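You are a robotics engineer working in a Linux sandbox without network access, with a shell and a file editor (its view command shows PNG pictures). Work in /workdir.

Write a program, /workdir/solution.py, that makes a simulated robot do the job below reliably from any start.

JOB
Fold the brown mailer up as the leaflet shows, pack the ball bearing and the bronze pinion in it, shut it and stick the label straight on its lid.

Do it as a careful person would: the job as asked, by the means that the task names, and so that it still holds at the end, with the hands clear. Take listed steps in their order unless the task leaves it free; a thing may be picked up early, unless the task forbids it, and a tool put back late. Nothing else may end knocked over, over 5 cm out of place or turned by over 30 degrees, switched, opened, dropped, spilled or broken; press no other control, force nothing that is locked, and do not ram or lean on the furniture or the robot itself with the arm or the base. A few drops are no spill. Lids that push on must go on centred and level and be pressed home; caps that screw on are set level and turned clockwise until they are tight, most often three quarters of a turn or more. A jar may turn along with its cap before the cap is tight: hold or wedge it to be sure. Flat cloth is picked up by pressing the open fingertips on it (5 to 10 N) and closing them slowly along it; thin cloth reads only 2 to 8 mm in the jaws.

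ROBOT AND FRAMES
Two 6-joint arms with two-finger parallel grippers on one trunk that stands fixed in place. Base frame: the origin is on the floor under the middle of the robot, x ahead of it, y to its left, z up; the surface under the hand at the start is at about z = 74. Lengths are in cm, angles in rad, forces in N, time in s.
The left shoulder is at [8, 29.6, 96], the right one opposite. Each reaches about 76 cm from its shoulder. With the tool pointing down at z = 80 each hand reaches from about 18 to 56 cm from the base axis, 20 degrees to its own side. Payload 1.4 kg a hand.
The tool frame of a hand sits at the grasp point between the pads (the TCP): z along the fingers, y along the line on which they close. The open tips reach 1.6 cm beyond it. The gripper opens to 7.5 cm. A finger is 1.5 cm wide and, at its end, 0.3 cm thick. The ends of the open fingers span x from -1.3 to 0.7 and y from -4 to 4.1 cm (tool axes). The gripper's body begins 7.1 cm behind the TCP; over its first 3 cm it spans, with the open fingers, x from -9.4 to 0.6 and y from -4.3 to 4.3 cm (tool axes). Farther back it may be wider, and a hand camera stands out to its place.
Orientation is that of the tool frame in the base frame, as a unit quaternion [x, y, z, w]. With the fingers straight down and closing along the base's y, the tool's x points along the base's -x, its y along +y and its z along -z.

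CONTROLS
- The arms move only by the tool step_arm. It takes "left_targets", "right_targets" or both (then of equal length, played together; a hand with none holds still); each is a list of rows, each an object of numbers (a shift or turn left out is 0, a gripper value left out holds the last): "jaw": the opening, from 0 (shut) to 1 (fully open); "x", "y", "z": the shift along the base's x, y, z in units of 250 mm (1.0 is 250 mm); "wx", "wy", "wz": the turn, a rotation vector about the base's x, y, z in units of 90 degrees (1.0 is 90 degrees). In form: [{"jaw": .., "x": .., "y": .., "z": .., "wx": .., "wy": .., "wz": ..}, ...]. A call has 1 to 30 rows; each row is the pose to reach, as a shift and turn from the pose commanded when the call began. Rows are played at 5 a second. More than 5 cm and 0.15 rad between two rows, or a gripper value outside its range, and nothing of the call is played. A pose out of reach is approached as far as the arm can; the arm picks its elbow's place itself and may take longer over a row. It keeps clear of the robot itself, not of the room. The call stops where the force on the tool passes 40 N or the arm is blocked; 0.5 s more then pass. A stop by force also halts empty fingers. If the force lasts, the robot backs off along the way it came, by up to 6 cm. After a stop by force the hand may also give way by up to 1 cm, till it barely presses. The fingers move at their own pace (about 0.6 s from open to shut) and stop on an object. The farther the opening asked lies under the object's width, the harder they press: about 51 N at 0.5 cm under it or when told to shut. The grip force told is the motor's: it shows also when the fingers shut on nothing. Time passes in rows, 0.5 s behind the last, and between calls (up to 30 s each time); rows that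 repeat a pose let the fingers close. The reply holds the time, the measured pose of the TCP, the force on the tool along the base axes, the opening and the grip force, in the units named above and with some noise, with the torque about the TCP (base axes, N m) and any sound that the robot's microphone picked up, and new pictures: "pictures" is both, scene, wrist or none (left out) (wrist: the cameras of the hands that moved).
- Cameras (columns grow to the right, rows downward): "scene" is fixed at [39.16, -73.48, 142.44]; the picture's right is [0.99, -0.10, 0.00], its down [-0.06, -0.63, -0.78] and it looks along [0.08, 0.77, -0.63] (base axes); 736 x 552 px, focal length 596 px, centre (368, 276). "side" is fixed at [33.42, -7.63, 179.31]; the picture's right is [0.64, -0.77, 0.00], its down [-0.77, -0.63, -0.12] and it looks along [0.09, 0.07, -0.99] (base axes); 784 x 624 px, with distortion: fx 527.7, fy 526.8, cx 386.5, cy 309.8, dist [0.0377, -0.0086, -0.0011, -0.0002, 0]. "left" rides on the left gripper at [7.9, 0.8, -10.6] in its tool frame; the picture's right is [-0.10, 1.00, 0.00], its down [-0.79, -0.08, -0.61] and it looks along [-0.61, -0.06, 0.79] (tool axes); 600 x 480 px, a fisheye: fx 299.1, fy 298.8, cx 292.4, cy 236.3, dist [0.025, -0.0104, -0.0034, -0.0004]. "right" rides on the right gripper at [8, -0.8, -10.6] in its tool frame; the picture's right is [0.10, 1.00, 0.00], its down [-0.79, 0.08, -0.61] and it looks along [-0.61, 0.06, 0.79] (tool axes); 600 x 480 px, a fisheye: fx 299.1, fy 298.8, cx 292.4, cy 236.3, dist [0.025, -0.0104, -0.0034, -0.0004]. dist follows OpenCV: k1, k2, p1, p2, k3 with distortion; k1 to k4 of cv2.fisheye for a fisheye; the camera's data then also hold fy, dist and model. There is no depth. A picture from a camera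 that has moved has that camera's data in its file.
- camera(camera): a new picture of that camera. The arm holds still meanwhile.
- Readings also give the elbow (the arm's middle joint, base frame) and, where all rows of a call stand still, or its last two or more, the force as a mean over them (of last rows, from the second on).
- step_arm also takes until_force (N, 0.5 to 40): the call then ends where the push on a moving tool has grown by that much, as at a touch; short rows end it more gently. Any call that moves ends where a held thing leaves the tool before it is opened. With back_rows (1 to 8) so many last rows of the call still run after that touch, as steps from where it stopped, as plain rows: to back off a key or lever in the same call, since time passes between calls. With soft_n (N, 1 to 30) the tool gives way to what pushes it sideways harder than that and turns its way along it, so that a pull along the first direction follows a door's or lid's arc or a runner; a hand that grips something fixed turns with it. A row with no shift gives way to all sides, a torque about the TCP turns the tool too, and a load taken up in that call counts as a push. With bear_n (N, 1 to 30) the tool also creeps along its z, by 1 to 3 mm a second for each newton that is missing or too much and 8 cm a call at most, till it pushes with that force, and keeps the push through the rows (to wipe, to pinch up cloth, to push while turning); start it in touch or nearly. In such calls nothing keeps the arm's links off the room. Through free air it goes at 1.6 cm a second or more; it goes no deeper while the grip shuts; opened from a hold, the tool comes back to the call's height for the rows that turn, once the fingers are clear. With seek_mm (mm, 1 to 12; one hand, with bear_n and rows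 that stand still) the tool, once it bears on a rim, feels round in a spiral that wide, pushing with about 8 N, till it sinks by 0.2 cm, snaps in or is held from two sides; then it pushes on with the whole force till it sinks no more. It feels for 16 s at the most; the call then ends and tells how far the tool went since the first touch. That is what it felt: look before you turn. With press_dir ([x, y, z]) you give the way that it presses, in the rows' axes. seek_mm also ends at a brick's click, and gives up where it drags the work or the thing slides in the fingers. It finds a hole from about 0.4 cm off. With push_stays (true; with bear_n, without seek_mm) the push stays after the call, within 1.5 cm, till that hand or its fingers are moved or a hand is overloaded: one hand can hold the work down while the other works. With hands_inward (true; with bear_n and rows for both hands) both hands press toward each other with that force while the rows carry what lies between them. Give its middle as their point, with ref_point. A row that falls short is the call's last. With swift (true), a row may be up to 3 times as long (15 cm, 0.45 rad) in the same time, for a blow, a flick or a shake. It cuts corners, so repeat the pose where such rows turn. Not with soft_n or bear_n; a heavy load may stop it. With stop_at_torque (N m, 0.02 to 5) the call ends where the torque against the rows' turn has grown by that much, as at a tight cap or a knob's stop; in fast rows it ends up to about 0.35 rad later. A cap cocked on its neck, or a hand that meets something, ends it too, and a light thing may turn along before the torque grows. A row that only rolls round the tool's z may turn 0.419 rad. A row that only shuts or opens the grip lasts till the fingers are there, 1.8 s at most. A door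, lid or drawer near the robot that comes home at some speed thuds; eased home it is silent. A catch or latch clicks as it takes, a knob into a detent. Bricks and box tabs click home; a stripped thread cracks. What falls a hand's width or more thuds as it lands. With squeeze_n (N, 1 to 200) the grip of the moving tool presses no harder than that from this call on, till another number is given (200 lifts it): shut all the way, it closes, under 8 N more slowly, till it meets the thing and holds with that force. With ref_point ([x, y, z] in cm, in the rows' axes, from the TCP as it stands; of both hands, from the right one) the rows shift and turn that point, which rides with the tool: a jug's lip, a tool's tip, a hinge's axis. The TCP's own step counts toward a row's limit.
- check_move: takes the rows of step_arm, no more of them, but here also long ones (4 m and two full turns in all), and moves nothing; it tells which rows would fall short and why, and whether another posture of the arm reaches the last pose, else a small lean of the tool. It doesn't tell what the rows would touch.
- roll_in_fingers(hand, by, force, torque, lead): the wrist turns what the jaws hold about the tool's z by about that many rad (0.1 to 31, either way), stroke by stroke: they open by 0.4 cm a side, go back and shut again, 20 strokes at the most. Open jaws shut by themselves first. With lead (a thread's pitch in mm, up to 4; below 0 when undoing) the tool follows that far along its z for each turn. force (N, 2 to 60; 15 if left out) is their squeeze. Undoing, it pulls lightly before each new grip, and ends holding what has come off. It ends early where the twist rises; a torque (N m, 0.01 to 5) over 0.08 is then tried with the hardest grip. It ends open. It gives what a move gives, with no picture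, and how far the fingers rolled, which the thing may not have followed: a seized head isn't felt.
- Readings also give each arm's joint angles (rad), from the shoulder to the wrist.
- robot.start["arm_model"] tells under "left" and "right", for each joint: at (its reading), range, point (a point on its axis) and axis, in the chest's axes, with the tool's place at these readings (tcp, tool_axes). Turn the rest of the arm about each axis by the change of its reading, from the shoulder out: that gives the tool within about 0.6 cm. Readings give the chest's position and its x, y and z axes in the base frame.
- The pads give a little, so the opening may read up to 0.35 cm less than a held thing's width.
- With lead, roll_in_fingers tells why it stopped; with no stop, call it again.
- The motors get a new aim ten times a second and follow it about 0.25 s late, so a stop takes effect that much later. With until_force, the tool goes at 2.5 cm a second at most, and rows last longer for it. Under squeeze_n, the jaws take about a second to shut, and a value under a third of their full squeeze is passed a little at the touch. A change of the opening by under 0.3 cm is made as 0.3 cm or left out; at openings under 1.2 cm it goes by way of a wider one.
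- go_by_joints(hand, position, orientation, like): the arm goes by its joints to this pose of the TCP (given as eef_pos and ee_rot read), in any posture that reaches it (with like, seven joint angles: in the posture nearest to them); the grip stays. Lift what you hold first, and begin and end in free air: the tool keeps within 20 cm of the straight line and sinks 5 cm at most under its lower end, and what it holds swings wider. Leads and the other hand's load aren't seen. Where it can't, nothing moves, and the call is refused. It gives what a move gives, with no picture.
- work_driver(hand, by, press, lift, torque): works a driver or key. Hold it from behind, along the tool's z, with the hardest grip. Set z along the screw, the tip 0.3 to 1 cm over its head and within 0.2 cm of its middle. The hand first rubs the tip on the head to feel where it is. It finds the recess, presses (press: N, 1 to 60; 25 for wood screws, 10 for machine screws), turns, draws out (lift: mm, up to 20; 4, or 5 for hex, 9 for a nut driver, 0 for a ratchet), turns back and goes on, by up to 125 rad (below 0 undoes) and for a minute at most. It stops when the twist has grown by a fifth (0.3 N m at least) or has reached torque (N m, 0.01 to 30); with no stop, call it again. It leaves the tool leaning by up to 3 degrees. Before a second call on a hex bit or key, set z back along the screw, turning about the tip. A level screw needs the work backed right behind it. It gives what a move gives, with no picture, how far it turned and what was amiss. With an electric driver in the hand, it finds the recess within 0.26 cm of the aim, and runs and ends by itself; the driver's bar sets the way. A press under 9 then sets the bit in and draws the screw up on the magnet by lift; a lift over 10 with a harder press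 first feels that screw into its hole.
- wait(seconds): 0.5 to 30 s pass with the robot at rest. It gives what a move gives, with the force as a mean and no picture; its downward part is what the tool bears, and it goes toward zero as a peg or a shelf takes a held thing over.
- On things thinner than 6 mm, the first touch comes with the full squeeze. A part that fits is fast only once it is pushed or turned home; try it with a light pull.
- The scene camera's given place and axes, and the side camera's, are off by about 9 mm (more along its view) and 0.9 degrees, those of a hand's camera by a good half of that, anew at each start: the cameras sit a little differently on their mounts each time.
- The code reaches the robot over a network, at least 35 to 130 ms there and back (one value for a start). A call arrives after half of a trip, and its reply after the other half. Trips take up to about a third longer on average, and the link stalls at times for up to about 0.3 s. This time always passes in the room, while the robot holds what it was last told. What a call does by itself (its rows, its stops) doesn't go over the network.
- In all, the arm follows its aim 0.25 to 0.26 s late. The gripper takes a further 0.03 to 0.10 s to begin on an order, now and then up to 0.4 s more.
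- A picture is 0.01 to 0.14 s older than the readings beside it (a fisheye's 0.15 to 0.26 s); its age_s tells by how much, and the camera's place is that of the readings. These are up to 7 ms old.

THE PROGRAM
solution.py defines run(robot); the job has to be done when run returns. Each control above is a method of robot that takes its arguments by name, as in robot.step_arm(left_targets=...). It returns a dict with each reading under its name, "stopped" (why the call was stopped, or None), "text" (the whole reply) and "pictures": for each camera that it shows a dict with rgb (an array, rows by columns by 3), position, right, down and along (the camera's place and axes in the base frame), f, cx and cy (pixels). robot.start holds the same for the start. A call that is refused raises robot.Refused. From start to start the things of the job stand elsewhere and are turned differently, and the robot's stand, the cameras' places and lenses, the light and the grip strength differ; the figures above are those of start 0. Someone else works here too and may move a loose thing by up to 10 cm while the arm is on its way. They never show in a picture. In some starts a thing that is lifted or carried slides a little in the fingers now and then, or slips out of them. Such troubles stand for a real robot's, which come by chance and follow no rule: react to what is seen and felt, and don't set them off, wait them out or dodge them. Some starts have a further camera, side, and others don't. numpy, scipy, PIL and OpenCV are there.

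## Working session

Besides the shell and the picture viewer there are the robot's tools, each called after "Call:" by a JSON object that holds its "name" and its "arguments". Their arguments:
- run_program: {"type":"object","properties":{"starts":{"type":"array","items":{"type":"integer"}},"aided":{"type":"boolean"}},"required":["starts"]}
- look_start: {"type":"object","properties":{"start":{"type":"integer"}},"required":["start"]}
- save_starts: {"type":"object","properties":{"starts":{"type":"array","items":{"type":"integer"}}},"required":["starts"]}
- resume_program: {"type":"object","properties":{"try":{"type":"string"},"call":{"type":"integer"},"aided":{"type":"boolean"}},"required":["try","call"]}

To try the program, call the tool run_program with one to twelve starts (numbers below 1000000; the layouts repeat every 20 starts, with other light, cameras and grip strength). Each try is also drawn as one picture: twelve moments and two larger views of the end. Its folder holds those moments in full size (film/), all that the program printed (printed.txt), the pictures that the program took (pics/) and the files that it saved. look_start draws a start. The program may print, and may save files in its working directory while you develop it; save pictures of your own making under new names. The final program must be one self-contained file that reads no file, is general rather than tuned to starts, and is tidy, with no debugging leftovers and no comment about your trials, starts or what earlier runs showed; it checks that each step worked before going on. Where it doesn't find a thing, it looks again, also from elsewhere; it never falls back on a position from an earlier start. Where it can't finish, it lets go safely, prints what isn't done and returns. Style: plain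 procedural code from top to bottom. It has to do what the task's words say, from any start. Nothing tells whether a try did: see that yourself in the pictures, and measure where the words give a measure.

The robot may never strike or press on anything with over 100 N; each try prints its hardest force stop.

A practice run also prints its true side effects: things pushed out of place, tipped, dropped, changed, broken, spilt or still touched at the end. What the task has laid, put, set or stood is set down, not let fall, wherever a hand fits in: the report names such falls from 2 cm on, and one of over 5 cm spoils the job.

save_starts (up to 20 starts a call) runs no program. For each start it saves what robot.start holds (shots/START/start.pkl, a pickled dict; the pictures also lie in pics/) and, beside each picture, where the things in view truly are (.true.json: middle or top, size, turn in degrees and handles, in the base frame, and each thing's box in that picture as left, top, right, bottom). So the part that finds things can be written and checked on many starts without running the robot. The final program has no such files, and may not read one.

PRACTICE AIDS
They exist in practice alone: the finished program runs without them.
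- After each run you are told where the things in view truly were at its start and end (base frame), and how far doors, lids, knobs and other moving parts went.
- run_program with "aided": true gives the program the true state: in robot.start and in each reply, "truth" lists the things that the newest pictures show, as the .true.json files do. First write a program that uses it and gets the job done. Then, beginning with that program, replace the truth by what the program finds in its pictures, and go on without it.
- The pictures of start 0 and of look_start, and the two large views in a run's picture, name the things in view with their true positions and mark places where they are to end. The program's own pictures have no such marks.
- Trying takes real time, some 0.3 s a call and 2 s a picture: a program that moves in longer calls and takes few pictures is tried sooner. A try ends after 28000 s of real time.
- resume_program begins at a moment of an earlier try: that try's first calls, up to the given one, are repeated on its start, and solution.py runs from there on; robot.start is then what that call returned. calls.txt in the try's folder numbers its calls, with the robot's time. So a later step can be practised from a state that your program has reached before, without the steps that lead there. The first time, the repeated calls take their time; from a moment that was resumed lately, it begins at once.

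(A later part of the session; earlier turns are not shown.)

View /workdir/my/a.png

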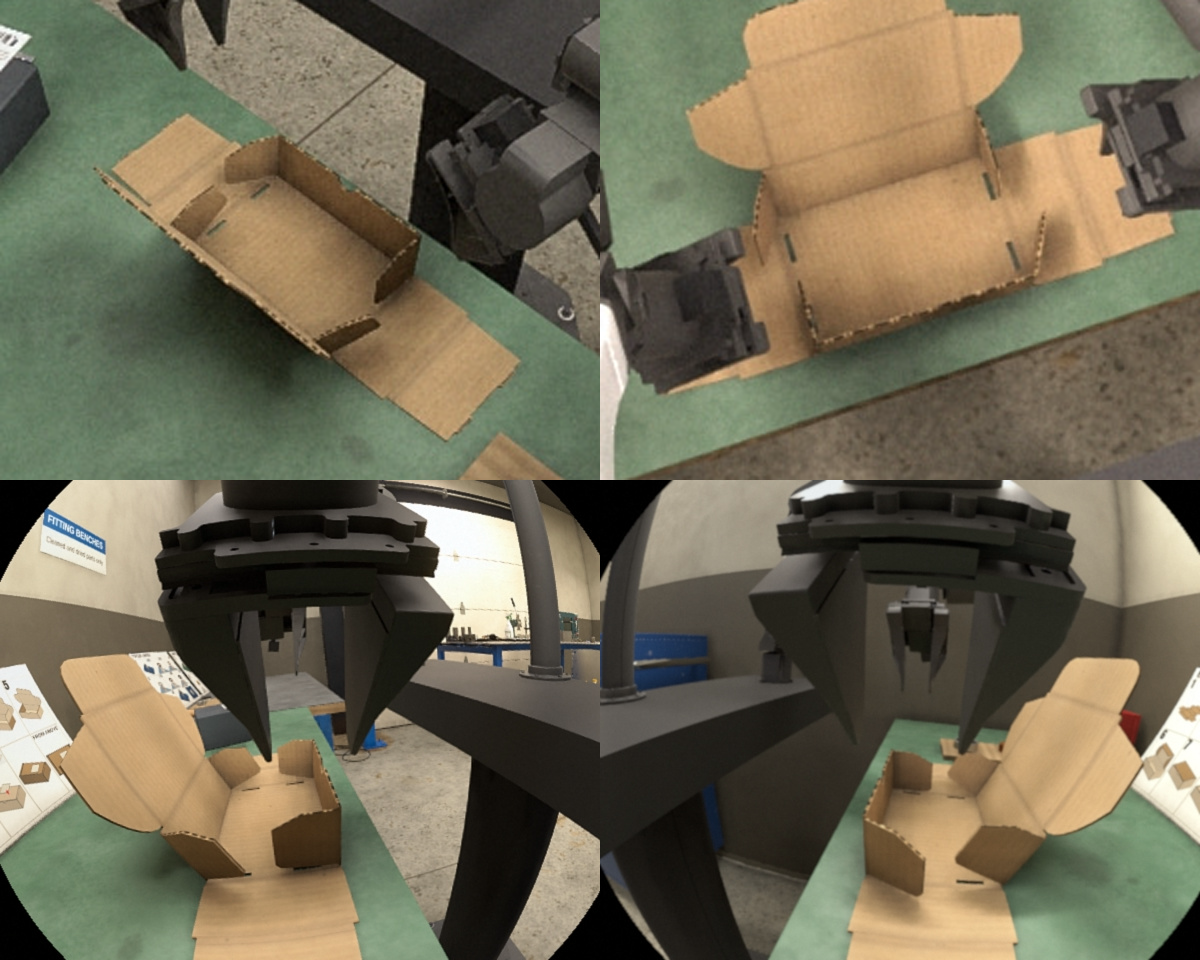

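```bash
cd /workdir/my && wc -l p*.py && cat p0.py p1.py
```

```text
   67 p0.py
  198 p1.py
  206 p2.py
   75 p2b.py
   74 p2c.py
   62 p2d.py
  354 p3.py
  189 p4.py
   68 p4b.py
   68 p5.py
    5 parts.py
 1366 total
"""Folds the brown mailer, packs the bearing and the pinion, shuts it and labels it.

Lengths are in cm, forces in N and angles in degrees, joint angles aside. The box frame sits in the
middle of the mailer's base: u points to the lid, v to the left and z up from the table.
"""
import re

import cv2
import numpy as np
from scipy.optimize import least_squares
from scipy.spatial.transform import Rotation

TABLE = 74.0
CARD = 0.28
HAND = {1: 'left', -1: 'right'}
MIRROR = np.diag([1.0, -1.0, 1.0])

STATE = {}
ARM = {}


# ---------------------------------------------------------------- geometry

def cs(angle):
    return np.cos(np.radians(angle)), np.sin(np.radians(angle))


def turn(axis, angle):
    c, s = cs(angle)
    K = np.array([[0, -axis[2], axis[1]], [axis[2], 0, -axis[0]], [-axis[1], axis[0], 0]])
    return np.eye(3) + s * K + (1 - c) * K @ K


def rx(angle):
    return turn((1, 0, 0), angle)


def ry(angle):
    return turn((0, 1, 0), angle)


def rz(angle):
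    return turn((0, 0, 1), angle)


def rotvec(R):
    return Rotation.from_matrix(R).as_rotvec()


def matrix(vector):
    return cv2.Rodrigues(np.asarray(vector, float))[0]


def blend(x, knots, rows):
    return np.array([np.interp(x, knots, column) for column in np.array(rows, float).T])


def aimed(azimuth, tilt, roll=0):
    """Tool orientation: the fingers tilt from straight down toward the azimuth."""
    return rz(azimuth) @ ry(-tilt) @ np.diag([-1.0, 1.0, -1.0]) @ rz(roll)


def astride(pitch, lean=0):
    """Tool orientation that pinches a panel standing at this pitch, leaning in from the left."""
    return aimed(0, 90 - pitch, 90) @ ry(-lean)


# ---------------------------------------------------------------- the arms

JOINTS = [0, 1, 3, 4, 5, 6]
TIP = np.array([0.1, 0, 1.6])
STIFFNESS = np.array([8000, 8000, 8000, 1000, 1000, 1000])
FRICTION = np.radians([.25, .75, .57, .48, .42, .36])
PLAY = np.radians([.25, .05, .05, .04, .08, .02])
# An arm's errors: six joint offsets, then shift and turn of its shoulder and of its camera.
ERROR_MEAN = np.array([-.5, 1.4, -.8, 1.5, 0, 0] + [0, 0, 0, 0, -.7, 0] + [0] * 6)
ERROR_SPREAD = np.array([3.0] * 6 + [.3, .3, .3, .5, .5, .2] + [.4] * 6)


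def require(condition, trouble):
    if not condition:
        raise RuntimeError(trouble)


def load_arm(start, k):
    given = start['arm_model'][HAND[k]]
    chest = np.array(start['chest position'])
    at, limits, points, axes = (np.array(given[key])[JOINTS] for key in ('at', 'range', 'point', 'axis'))
    model = dict(at=at, limits=limits, points=points + chest, axes=axes / np.linalg.norm(axes, axis=1)[:, None],
                 tcp=given['tcp'] + chest, R=Rotation.from_matrix(np.array(given['tool_axes']).T).as_matrix())
    ARM[k] = dict(nominal=model, errors=ERROR_MEAN, real=corrected(model, ERROR_MEAN), jaw=1.0)
    resync(k)


def corrected(model, errors):
    tilt, shoulder = matrix(np.radians(errors[9:12])), model['points'][0]
    shift = shoulder - tilt @ shoulder + errors[6:9]
    return dict(model, at=model['at'] - np.radians(errors[:6]), points=model['points'] @ tilt.T + shift,
                axes=model['axes'] @ tilt.T, tcp=tilt @ model['tcp'] + shift, R=tilt @ model['R'])


def forward(model, q):
    """The TCP and the tool's orientation, and each joint's point and axis."""
    R, t, points, axes = np.eye(3), np.zeros(3), [], []
    for point, axis, angle in zip(model['points'], model['axes'], q - model['at']):
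        points.append(R @ point + t)
        axes.append(R @ axis)
        R = R @ matrix(axis * angle)
        t = points[-1] - R @ point
    return R @ model['tcp'] + t, R @ model['R'], np.array(points), np.array(axes)


def inverse(model, tip, R, q):
    """The joint angles near q that bring the fingertips to a pose, and by how much they miss it.

    At a joint's limit the orientation gives way sooner than the position.
    """
    low, high = (model['limits'] + [0.06, -0.06]).T
    for _ in range(25):
        tcp, now, points, axes = forward(model, q)
        miss = np.r_[tip - tcp - now @ TIP, 6 * rotvec(R @ now.T)]
        if np.linalg.norm(miss) < 3e-3:
            break
        jacobian = np.vstack([np.cross(axes, tcp + now @ TIP - points).T, 6 * axes.T])
        for _ in range(2):
            change = np.linalg.solve(jacobian.T @ jacobian + 0.2 * np.eye(6), jacobian.T @ miss)
            jacobian[:, ((q <= low) & (change < 0)) | ((q >= high) & (change > 0))] = 0
        q = np.clip(q + change * 0.4 / max(0.4, np.abs(change).max()), low, high)
    return q, np.linalg.norm(miss)


def reading(k, name):
    return STATE['reply'][f'{HAND[k]}_{name}']


def joints(k):
    return np.array(reading(k, 'joint angles'))[JOINTS]


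def resync(k):
    ARM[k].update(command=joints(k), aim=joints(k), way=np.zeros(6), load=np.zeros(6))


def tip_pose(k, q):
    tcp, R = forward(ARM[k]['real'], q)[:2]
    return tcp + R @ TIP, R


def tip_now(k):
    return tip_pose(k, joints(k) - ARM[k]['way'] * PLAY)


def yielding(model, q, load):
    """How far the soft joints must be driven past q for the fingertips to exert this load."""
    tcp, R, points, axes = forward(model, q)
    return (np.cross(axes, tcp + R @ TIP - points) @ load[:3] + axes @ load[3:]) / STIFFNESS


def effort_share(k):
    """How much of the effort that a hand's command calls for its motors show."""
    lead = ARM[k]['command'] - joints(k)
    load = -np.r_[reading(k, 'force'), np.multiply(reading(k, 'ft_torque'), 100)]
    return yielding(ARM[k]['real'], joints(k), load) * STIFFNESS @ lead / (lead * STIFFNESS @ lead + 1e-9)


def goal(k, tip, R, jaw=0, force=(0, 0, 0), torque=(0, 0, 0)):
    """A way point in the base frame, with the force and torque (N cm) to exert there."""
    return dict(k=k, tip=np.array(tip, float), R=R, jaw=jaw, load=np.r_[force, torque])


def in_box(point):
    x, y, yaw = STATE['box']
    return rz(yaw) @ point + [x, y, TABLE]


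def spot(k, point, R, jaw=0, finger=0, force=(0, 0, 0), torque=(0, 0, 0)):
    """A way point in the box frame, given for the left hand and mirrored for the right one.

    With finger at 1 or -1, that fingertip goes to the point instead of the middle of the jaws.
    """
    lever = R[:, 1] * finger * 3.75 * jaw
    point, torque = point - lever, torque + np.cross(lever, force)
    if k < 0:
        point, force, torque, R = MIRROR @ point, MIRROR @ force, -MIRROR @ torque, MIRROR @ R @ MIRROR
    yaw = rz(STATE['box'][2])
    return goal(k, in_box(point), yaw @ R, jaw, yaw @ force, yaw @ torque)


def plan(paths, step):
    """Each hand's states along its way points, with commands that lead by friction and load."""
    states = {path[0]['k']: [] for path in paths}
    last = {k: dict(ARM[k], **dict(zip(('tip', 'R'), tip_pose(k, ARM[k]['aim'])))) for k in states}
    for index in range(max(map(len, paths))):
        legs = [(last[path[0]['k']], path[min(index, len(path) - 1)]) for path in paths]
        count = int(np.ceil(max(max(np.linalg.norm(b['tip'] - a['tip']) / step - 0.01, 1,
                                    np.linalg.norm(rotvec(b['R'] @ a['R'].T)) / 0.11,
                                    np.linalg.norm((b['load'] - a['load'])[:3]) / 5) for a, b in legs)))
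        for a, b in legs:
            k, aim, way = b['k'], a['aim'], a['way']
            for part in np.arange(1, count + 1) / count:
                tip, load, jaw = (a[key] + (b[key] - a[key]) * part for key in ('tip', 'load', 'jaw'))
                q, _ = inverse(ARM[k]['real'], tip, matrix(rotvec(b['R'] @ a['R'].T) * part) @ a['R'], aim)
                aim, way = q, np.clip(way + (q - aim) / np.radians(0.4), -1, 1)
                command = aim + way * (FRICTION + PLAY) + yielding(ARM[k]['real'], aim, load)
                states[k].append(dict(aim=aim, way=way, command=command, load=load, jaw=jaw))
            last[k] = dict(b, aim=aim, way=way)
    return states


def make_rows(states, first, pace):
    """The rows of one call from this state on, and for each row the state that it leads to."""
    rows, leads = {k: [] for k in states}, []
    origin = {k: forward(ARM[k]['nominal'], ARM[k]['command']) for k in states}
    for index in range(first, max(map(len, states.values()))):
        legs = {k: (states[k][index - 1]['command'] if index > first else ARM[k]['command'],
                    states[k][index]['command']) for k in states}
        ends = [[forward(ARM[k]['nominal'], q) for q in leg] for k, leg in legs.items()]
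        count = 1 + int(max(max(np.linalg.norm(b[0] - a[0]) / pace, np.linalg.norm(rotvec(b[1] @ a[1].T)) / 0.135)
                            for a, b in ends))
        if len(leads) + count > 30:
            break
        leads += [index] * count
        for k, (a, b) in legs.items():
            for part in np.arange(1, count + 1) / count:
                tcp, R = forward(ARM[k]['nominal'], a + (b - a) * part)[:2]
                values = *(tcp - origin[k][0]) / 25, *rotvec(R @ origin[k][1].T) / (np.pi / 2), \
                    np.clip(states[k][index]['jaw'], 0, 1)
                rows[k].append(dict(zip(('x', 'y', 'z', 'wx', 'wy', 'wz', 'jaw'), map(float, values))))
    return rows, leads


def move(*paths, step=3.0, hold=0, **options):
    """Moves one hand or both together, each to a way point or along a list of them.

    A stop may cancel the idle hand's command too. After a first stop by force the rest is tried
    slowly; a second one ends the step.
    """
    states = plan([path if isinstance(path, list) else [path] for path in paths], step)
    for k in states:
        states[k] += states[k][-1:] * hold
    index, pace, count = 0, 4.3, max(map(len, states.values()))
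    while index < count:
        rows, leads = make_rows(states, index, pace)
        reply = STATE['reply'] = STATE['robot'].step_arm(**{f'{HAND[k]}_targets': rows[k] for k in rows}, **options)
        STATE['sounds'] += reply.get('heard') or ''
        trouble = reply['stopped'] or next((reply[key] for key in reply if 'out of reach' in key), None)
        row = re.search(r'row (\d+)', trouble or '')
        index = leads[min(len(leads), int(row.group(1))) - 1] if row else leads[-1]
        if reply['stopped']:
            for k in HAND:
                if k in states or effort_share(k) < 0.5:
                    states.setdefault(k, [dict(ARM[k])] * count)
                    resync(k)
            options.pop('squeeze_n', None)
            if 'until_force' in options:
                return
            if 'left the tool' not in trouble:
                require(row and 'force' in trouble and pace > 1, f'the arm stopped ({trouble})')
                pace = 0.7
            continue
        for k in states:
            state = states[k][index]
            lag = joints(k) - state['aim'] if trouble else 0
            ARM[k].update(state, aim=state['aim'] + lag, command=state['command'] + lag)
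        index += 1
```

```bash
cd /workdir/my && cat p2.py p2c.py
```

```text
# ---------------------------------------------------------------- the mailer's shape

def make_panels():
    """Each panel's parent, hinge point, hinge axis and outline on the flat blank."""
    def mirrored(points):
        return [(u, -v) for u, v in points[::-1]]

    middle = {
        'base': (None, 0, 0, [(-5.9, 9.33), (5.9, 9.33)]),
        'front': ('base', -5.9, 1, [(-11, .01), (-11.3, .8), (-12, 1.15), (-12, 9), (-5.9, 9)]),
        'back': ('base', 5.9, -1, [(5.9, 9), (11.96, 9)]),
        'lid': ('back', 11.96, -1, [(11.96, 8.23), (23.4, 8.23)]),
        'tuck': ('lid', 23.4, -1, [(23.4, 7.7), (26.7, 7.7), (27.8, 7.4), (28.6, 6.6), (28.9, 5.5)])}
    sides = {
        'front ear': ('front', 9, [(-11.8, 9), (-11.6, 12), (-10.2, 14.3), (-6.2, 14.3), (-6.2, 9)]),
        'back ear': ('back', 9, [(6.2, 9), (6.2, 14.3), (10.2, 14.3), (11.6, 12), (11.8, 9)]),
        'outer wall': ('base', 9.33, [(-6, 9.33), (-6, 15.44), (6, 15.44), (6, 9.33)]),
        'wall top': ('outer wall', 15.44, [(-5.65, 15.44), (-5.65, 16.11), (5.65, 16.11), (5.65, 15.44)]),
        'inner wall': ('wall top', 16.11, [(-5.65, 16.11), (-5.3, 22), (5.3, 22), (5.65, 16.11)]),
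        'wing': ('lid', 8.23, [(12.3, 8.23), (12.9, 9.8), (14.3, 11.4), (17.1, 13.4), (21.1, 13.4),
                               (22.8, 8.23)])}
    panels = {name: (parent, (u, 0, 0), (0, sign, 0), half + mirrored(half))
              for name, (parent, u, sign, half) in middle.items()}
    for k, side in HAND.items():
        for name, (parent, v, outline) in sides.items():
            parent = parent if parent in middle else f'{side} {parent}'
            panels[f'{side} {name}'] = (parent, (0, k * v, 0), (k, 0, 0), outline if k > 0 else mirrored(outline))
    return panels


def rim_points(outline, step=0.5):
    corners = np.array(outline, float)
    points = []
    for a, b in zip(corners, np.roll(corners, -1, 0)):
        count = max(1, round(np.linalg.norm(b - a) / step))
        points += [a + (b - a) * i / count for i in range(count)]
    return np.array(points)


def face_points(outline, step=1.2):
    grid = np.mgrid[-12.3:29:step, -21.6:22:step].reshape(2, -1).T
    return grid[[cv2.pointPolygonTest(np.float32(outline), tuple(p), False) > 0 for p in grid]]


PANELS = make_panels()
RIMS = {name: rim_points(panel[3]) for name, panel in PANELS.items()}
FACES = {name: face_points(panel[3]) for name, panel in PANELS.items()}


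def frames(box, folds):
    """For each panel, the turn and shift that take it from the flat blank to its place."""
    placed = {'base': (rz(box[2]), np.array([box[0], box[1], TABLE + CARD / 2]))}
    for name, (parent, point, axis, _) in PANELS.items():
        if parent:
            R, t = placed[parent]
            fold = turn(axis, folds.get(name, 0))
            placed[name] = (R @ fold, t + R @ (point - fold @ point))
    return placed


def place(frame, points):
    return points @ frame[0][:, :2].T + frame[1]


# ---------------------------------------------------------------- pictures

def tints(rgb):
    """How much redder and how much yellower each pixel is than the green table top."""
    r, g, b = np.moveaxis(np.log(np.float32(rgb) + 6), -1, 0)
    table = (r - g < -0.07) & (g - b > 0.08) & (rgb[..., 1] > 60)
    return [tint - (np.median(tint[table]) if table.any() else usual) for tint, usual in ((r - g, -.18), (g - b, .26))]


def make_view(picture):
    """A picture with its camera and with masks of the table top and of brown card."""
    view = {key: picture.get(key) for key in ('f', 'cx', 'cy', 'dist', 'model')}
    view['fy'] = picture.get('fy') or picture['f']
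    view['p'] = np.array(picture['position'], float)
    view['R'] = Rotation.from_matrix(np.array([picture[key] for key in ('right', 'down', 'along')]).T).as_matrix()
    rgb = view['rgb'] = cv2.GaussianBlur(np.uint8(picture['rgb']), (0, 0), 0.8)
    red, yellow = tints(rgb)
    view['table'] = (red < 0.11) & (yellow > -0.12) & (rgb[..., 1] > 30)
    view['card'] = (red > 0.28) & (red < 0.75) & (yellow > -0.02)
    return view


def project(view, points):
    x, y, z = np.moveaxis((points - view['p']) @ view['R'], -1, 0)
    k = view['dist']
    if view['model'] == 'fisheye':
        r = np.maximum(np.hypot(x, y), 1e-9)
        t = np.arctan2(r, z)
        s = np.minimum(t, 1.2) ** 2
        scale = t * (1 + s * (k[0] + s * (k[1] + s * (k[2] + s * k[3])))) / r
        x, y = x * scale, y * scale
    else:
        x, y = x / z, y / z
        if k is not None:
            s = np.minimum(x * x + y * y, 2)
            scale = 1 + s * (k[0] + s * (k[1] + s * k[4]))
            x, y = (x * scale + 2 * k[2] * x * y + k[3] * (s + 2 * x * x),
                    y * scale + 2 * k[3] * x * y + k[2] * (s + 2 * y * y))
    return np.stack([view['cx'] + view['f'] * x, view['cy'] + view['fy'] * y], -1)


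def sample(image, pixels):
    pixels = np.asarray(pixels, 'f4')
    values = cv2.remap(np.asarray(image, 'f4'), pixels.reshape(len(pixels), -1, 2), None, cv2.INTER_LINEAR)
    return values.reshape(pixels.shape[:-1] + image.shape[2:])


def silhouette(view, placed):
    mask = np.zeros(view['card'].shape, np.uint8)
    for name, frame in placed.items():
        for side in (-0.5, 0.5):
            pixels = project(view, place(frame, RIMS[name]) + side * CARD * frame[0][:, 2])
            cv2.fillPoly(mask, [np.int32(pixels * 16)], 1, shift=4)
    return mask.astype('f4')


def slopes(view, points, normals):
    """How far each point's image moves along its normal per cm that the point moves."""
    moved = project(view, points[:, None] + 0.01 * np.eye(3)) - project(view, points)[:, None]
    return (moved * normals[:, None]).sum(-1) / 0.01


def strongest(response, offsets, reach, least):
    """For each row of responses, the offset of the best peak near zero, and whether there is one."""
    weighed = response * np.exp(-0.5 * (offsets / reach) ** 2)
    rows, best = np.arange(len(response)), np.clip(weighed.argmax(1), 1, len(offsets) - 2)
    before, peak, after = (response[rows, best + i] for i in (-1, 0, 1))
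    shift = np.clip(0.5 * (before - after) / np.minimum(before - 2 * peak + after, -1e-6), -1, 1)
    return offsets[best] + shift * (offsets[1] - offsets[0]), weighed[rows, best] > least


def card_edges(view, placed, reach):
    """Matches the mailer's silhouette with edges between card and table, up to reach pixels away.

    Returns the matched points, their panels, their slopes and how far outward each edge lies.
    """
    owner = np.repeat(np.arange(len(RIMS)), [len(rim) for rim in RIMS.values()])
    a = np.concatenate([place(placed[name], rim) for name, rim in RIMS.items()])
    b = np.concatenate([place(placed[name], np.roll(rim, -1, 0)) for name, rim in RIMS.items()])
    faces = np.array([frame[0][:, 2] for frame in placed.values()])[owner]
    points, along = (a + b) / 2, project(view, b) - project(view, a)
    length = np.linalg.norm(along, axis=1)
    normals = along[:, ::-1] * [1, -1] / np.maximum(length, 1e-9)[:, None]
    mask, pixels = silhouette(view, placed), project(view, points)
    gap = np.abs((slopes(view, points, normals) * faces).sum(1))[:, None] * CARD / 2 + 1.6
    ahead, behind = (sample(mask, pixels + side * gap * normals) for side in (1, -1))
    normals *= np.sign(behind - ahead)[:, None]
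    points += faces * np.sign((slopes(view, points, normals) * faces).sum(1))[:, None] * CARD / 2
    keep = (np.minimum(ahead, behind) < 0.3) & (np.maximum(ahead, behind) > 0.7) & (length > 0.3)
    if not keep.any():
        return points[keep], owner[keep], points[keep], length[keep]
    points, normals, owner = points[keep], normals[keep], owner[keep]
    offsets = np.arange(-reach - 5, reach + 5.1, 0.5)
    line = project(view, points)[:, None] + offsets[:, None] * normals[:, None]
    rgb, card, table = (sample(view[key], line) for key in ('rgb', 'card', 'table'))
    warm = rgb[..., 0] - rgb[..., 1]
    response = (warm[:, 4:-8] - warm[:, 8:-4]) * (card[:, :-12] > 0.3) * (table[:, 12:] > 0.3)
    errors, found = strongest(response, offsets[6:-6], reach, 7)
    return points[found], owner[found], slopes(view, points, normals)[found], errors[found]


def robust_step(jacobian, errors, scale, prior, pull=0):
    """A least-squares step that ignores outliers; also its information matrix and the weights."""
    step = np.zeros(jacobian.shape[1])
    for widen in (4, 3, 2, 1, 1, 1):
        weights = 1 / (1 + ((errors - jacobian @ step) / (scale * widen)) ** 2) ** 2
        information = (jacobian.T * weights) @ jacobian
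        step = np.linalg.solve(information + prior, (jacobian.T * weights) @ errors + pull)
    return step, information, weights


def align(view, placed, reaches):
    """Moves the view's camera till the mailer's outline fits; returns how well that fixes the camera."""
    for reach in reaches:
        points, _, slope, errors = card_edges(view, placed, reach)
        jacobian = -np.c_[slope, np.cross(points - view['p'], slope)]
        step, information, weights = robust_step(jacobian, errors, max(reach / 4, 0.8),
                                                 np.diag([1, 1, 1, 100, 100, 100]) * reach)
        view['p'], view['R'] = view['p'] + step[:3], matrix(step[3:]) @ view['R']
    return information, weights.sum()


def scan(score, cloud, pose, rounds):
    """The level pose near the given one at which a cloud of points scores best, and that score."""
    for shift, count, angle, turns in rounds:
        grid = np.mgrid[-count:count + 1, -count:count + 1, 0:1].reshape(3, -1).T * shift + [pose[0], pose[1], 0]
        best = []
        for yaw in pose[2] + np.arange(-turns, turns + 1) * angle:
            scores = score(grid[:, None] + cloud @ rz(yaw).T)
            best.append((scores.max(), *grid[scores.argmax(), :2], yaw))
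        top, *pose = max(best)
    return np.array(pose), top


def search(views, box, folds, rounds):
    """The pose near box at which the mailer covers the most card and the least table."""
    def score(points):
        return sum(sample(merit, project(view, points)).mean(1) for view, merit in zip(views, merits))

    merits = [np.float32(0.5 * view['card'] - view['table']) for view in views]
    placed = frames((0, 0, 0), folds)
    return scan(score, np.concatenate([place(placed[name], face) for name, face in FACES.items()]), box, rounds)[0]
def hinge(placed, name):
    """A point on a panel's hinge, the hinge's axis, and which panels turn with it."""
    parent, point, axis, _ = PANELS[name]
    R, t = placed[parent]
    carried = {name}
    for other, panel in PANELS.items():
        if panel[0] in carried:
            carried.add(other)
    return R @ point + t, R @ axis, np.array([other in carried for other in PANELS])


def fit_box(views, box, folds):
    """Fits the box's pose and the given folds to the views; also tells how many edge points agree."""
    x = expected = np.r_[box, list(folds.values())]
    spread = np.r_[3, 3, 10, [4] * len(folds), [0.1] * 3 * len(views)]
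    for reach in (1.6, 1.1, 0.7, 0.45, 0.3):
        placed = frames(x[:3], dict(zip(folds, x[3:])))
        hinges = [(placed['base'][1], [0, 0, 1], np.ones(len(PANELS)))] + [hinge(placed, name) for name in folds]
        jacobians, misses = [], []
        for index, view in enumerate(views):
            pixels = max(2, round(reach * view['f'] / np.linalg.norm(view['p'] - placed['base'][1])))
            points, owner, slope, errors = card_edges(view, placed, pixels)
            turns = [np.radians(np.cross(points - origin, slope) @ axis) * carried[owner]
                     for origin, axis, carried in hinges]
            own_shift = np.kron(np.eye(len(views))[index], slope)
            jacobians.append(np.c_[slope[:, :2], np.transpose(turns), own_shift] / max(pixels / 4, 0.8))
            misses.append(errors / max(pixels / 4, 0.8))
        pull = np.r_[expected - x, np.zeros(3 * len(views))] / spread ** 2
        step, _, weights = robust_step(np.vstack(jacobians), np.concatenate(misses), 1, np.diag(spread ** -2.0), pull)
        x = x + step[:len(x)]
    return x[:3], dict(zip(folds, x[3:])), weights.sum()


def locate(folds=None):
    """Finds the mailer anew with all cameras, expecting these newly made folds."""
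    STATE['folds'].update(folds or {})
    views = STATE['views'] = [look(camera) for camera in (*STATE['cameras'], 1, -1)]
    guesses = [STATE['box'], search(views[:-2], STATE['box'], STATE['folds'], [(2, 6, 8, 3), (.7, 2, 3, 2)])]
    box, angles, matches = max((fit_box(views, guess, STATE['folds']) for guess in guesses), key=lambda fit: fit[2])
    require(matches > 100, 'the mailer is not to be seen')
    STATE.update(box=box, angles=angles, matches=matches)


def coverage(folds):
    """How much more card than table (cm2) the last views show within the outline that these folds give."""
    placed = frames(STATE['box'], {**STATE['angles'], **folds})
    return sum((silhouette(view, placed) * (np.int8(view['card']) - view['table'])).sum()
               * (np.linalg.norm(view['p'] - placed['base'][1]) / view['f']) ** 2 for view in STATE['views'])


def confirm(folds):
    """Finds the mailer anew and checks that no lesser fold fits the pictures better than these."""
    before = {name: STATE['folds'].get(name, 0) for name in folds}
    locate(folds)
    rivals = {name: max((coverage({name: angle}), angle) for angle in np.linspace(before[name], folds[name], 5)[:-1])
              for name in folds}
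    short = {name: angle for name, (area, angle) in rivals.items() if area > coverage({}) + 25}
    STATE['folds'].update(short)
    require(not short, f"the {' and the '.join(short)} did not stay folded")


def table_edge(views):
    """The x at which the table begins, from the views that look down on its near edge."""
    x = np.arange(18, 36, 0.1)
    grid = np.stack(np.meshgrid(x, np.arange(-18, 24.0), TABLE), -1)[:, :, 0]
    rises = []
    for view in views:
        pixels = project(view, grid)
        top = sample(view['table'], pixels)
        off = (1 - top - sample(view['card'], pixels)) * (sample(view['rgb'][..., 1], pixels) > 30)
        rises.append((top[:, 6:] * off[:, :-6]).sum(0) * (view['p'][0] > x[3:-3] + 3))
    return x[3:-3][np.convolve(np.sum(rises, 0), np.hanning(9), 'same').argmax()]
```

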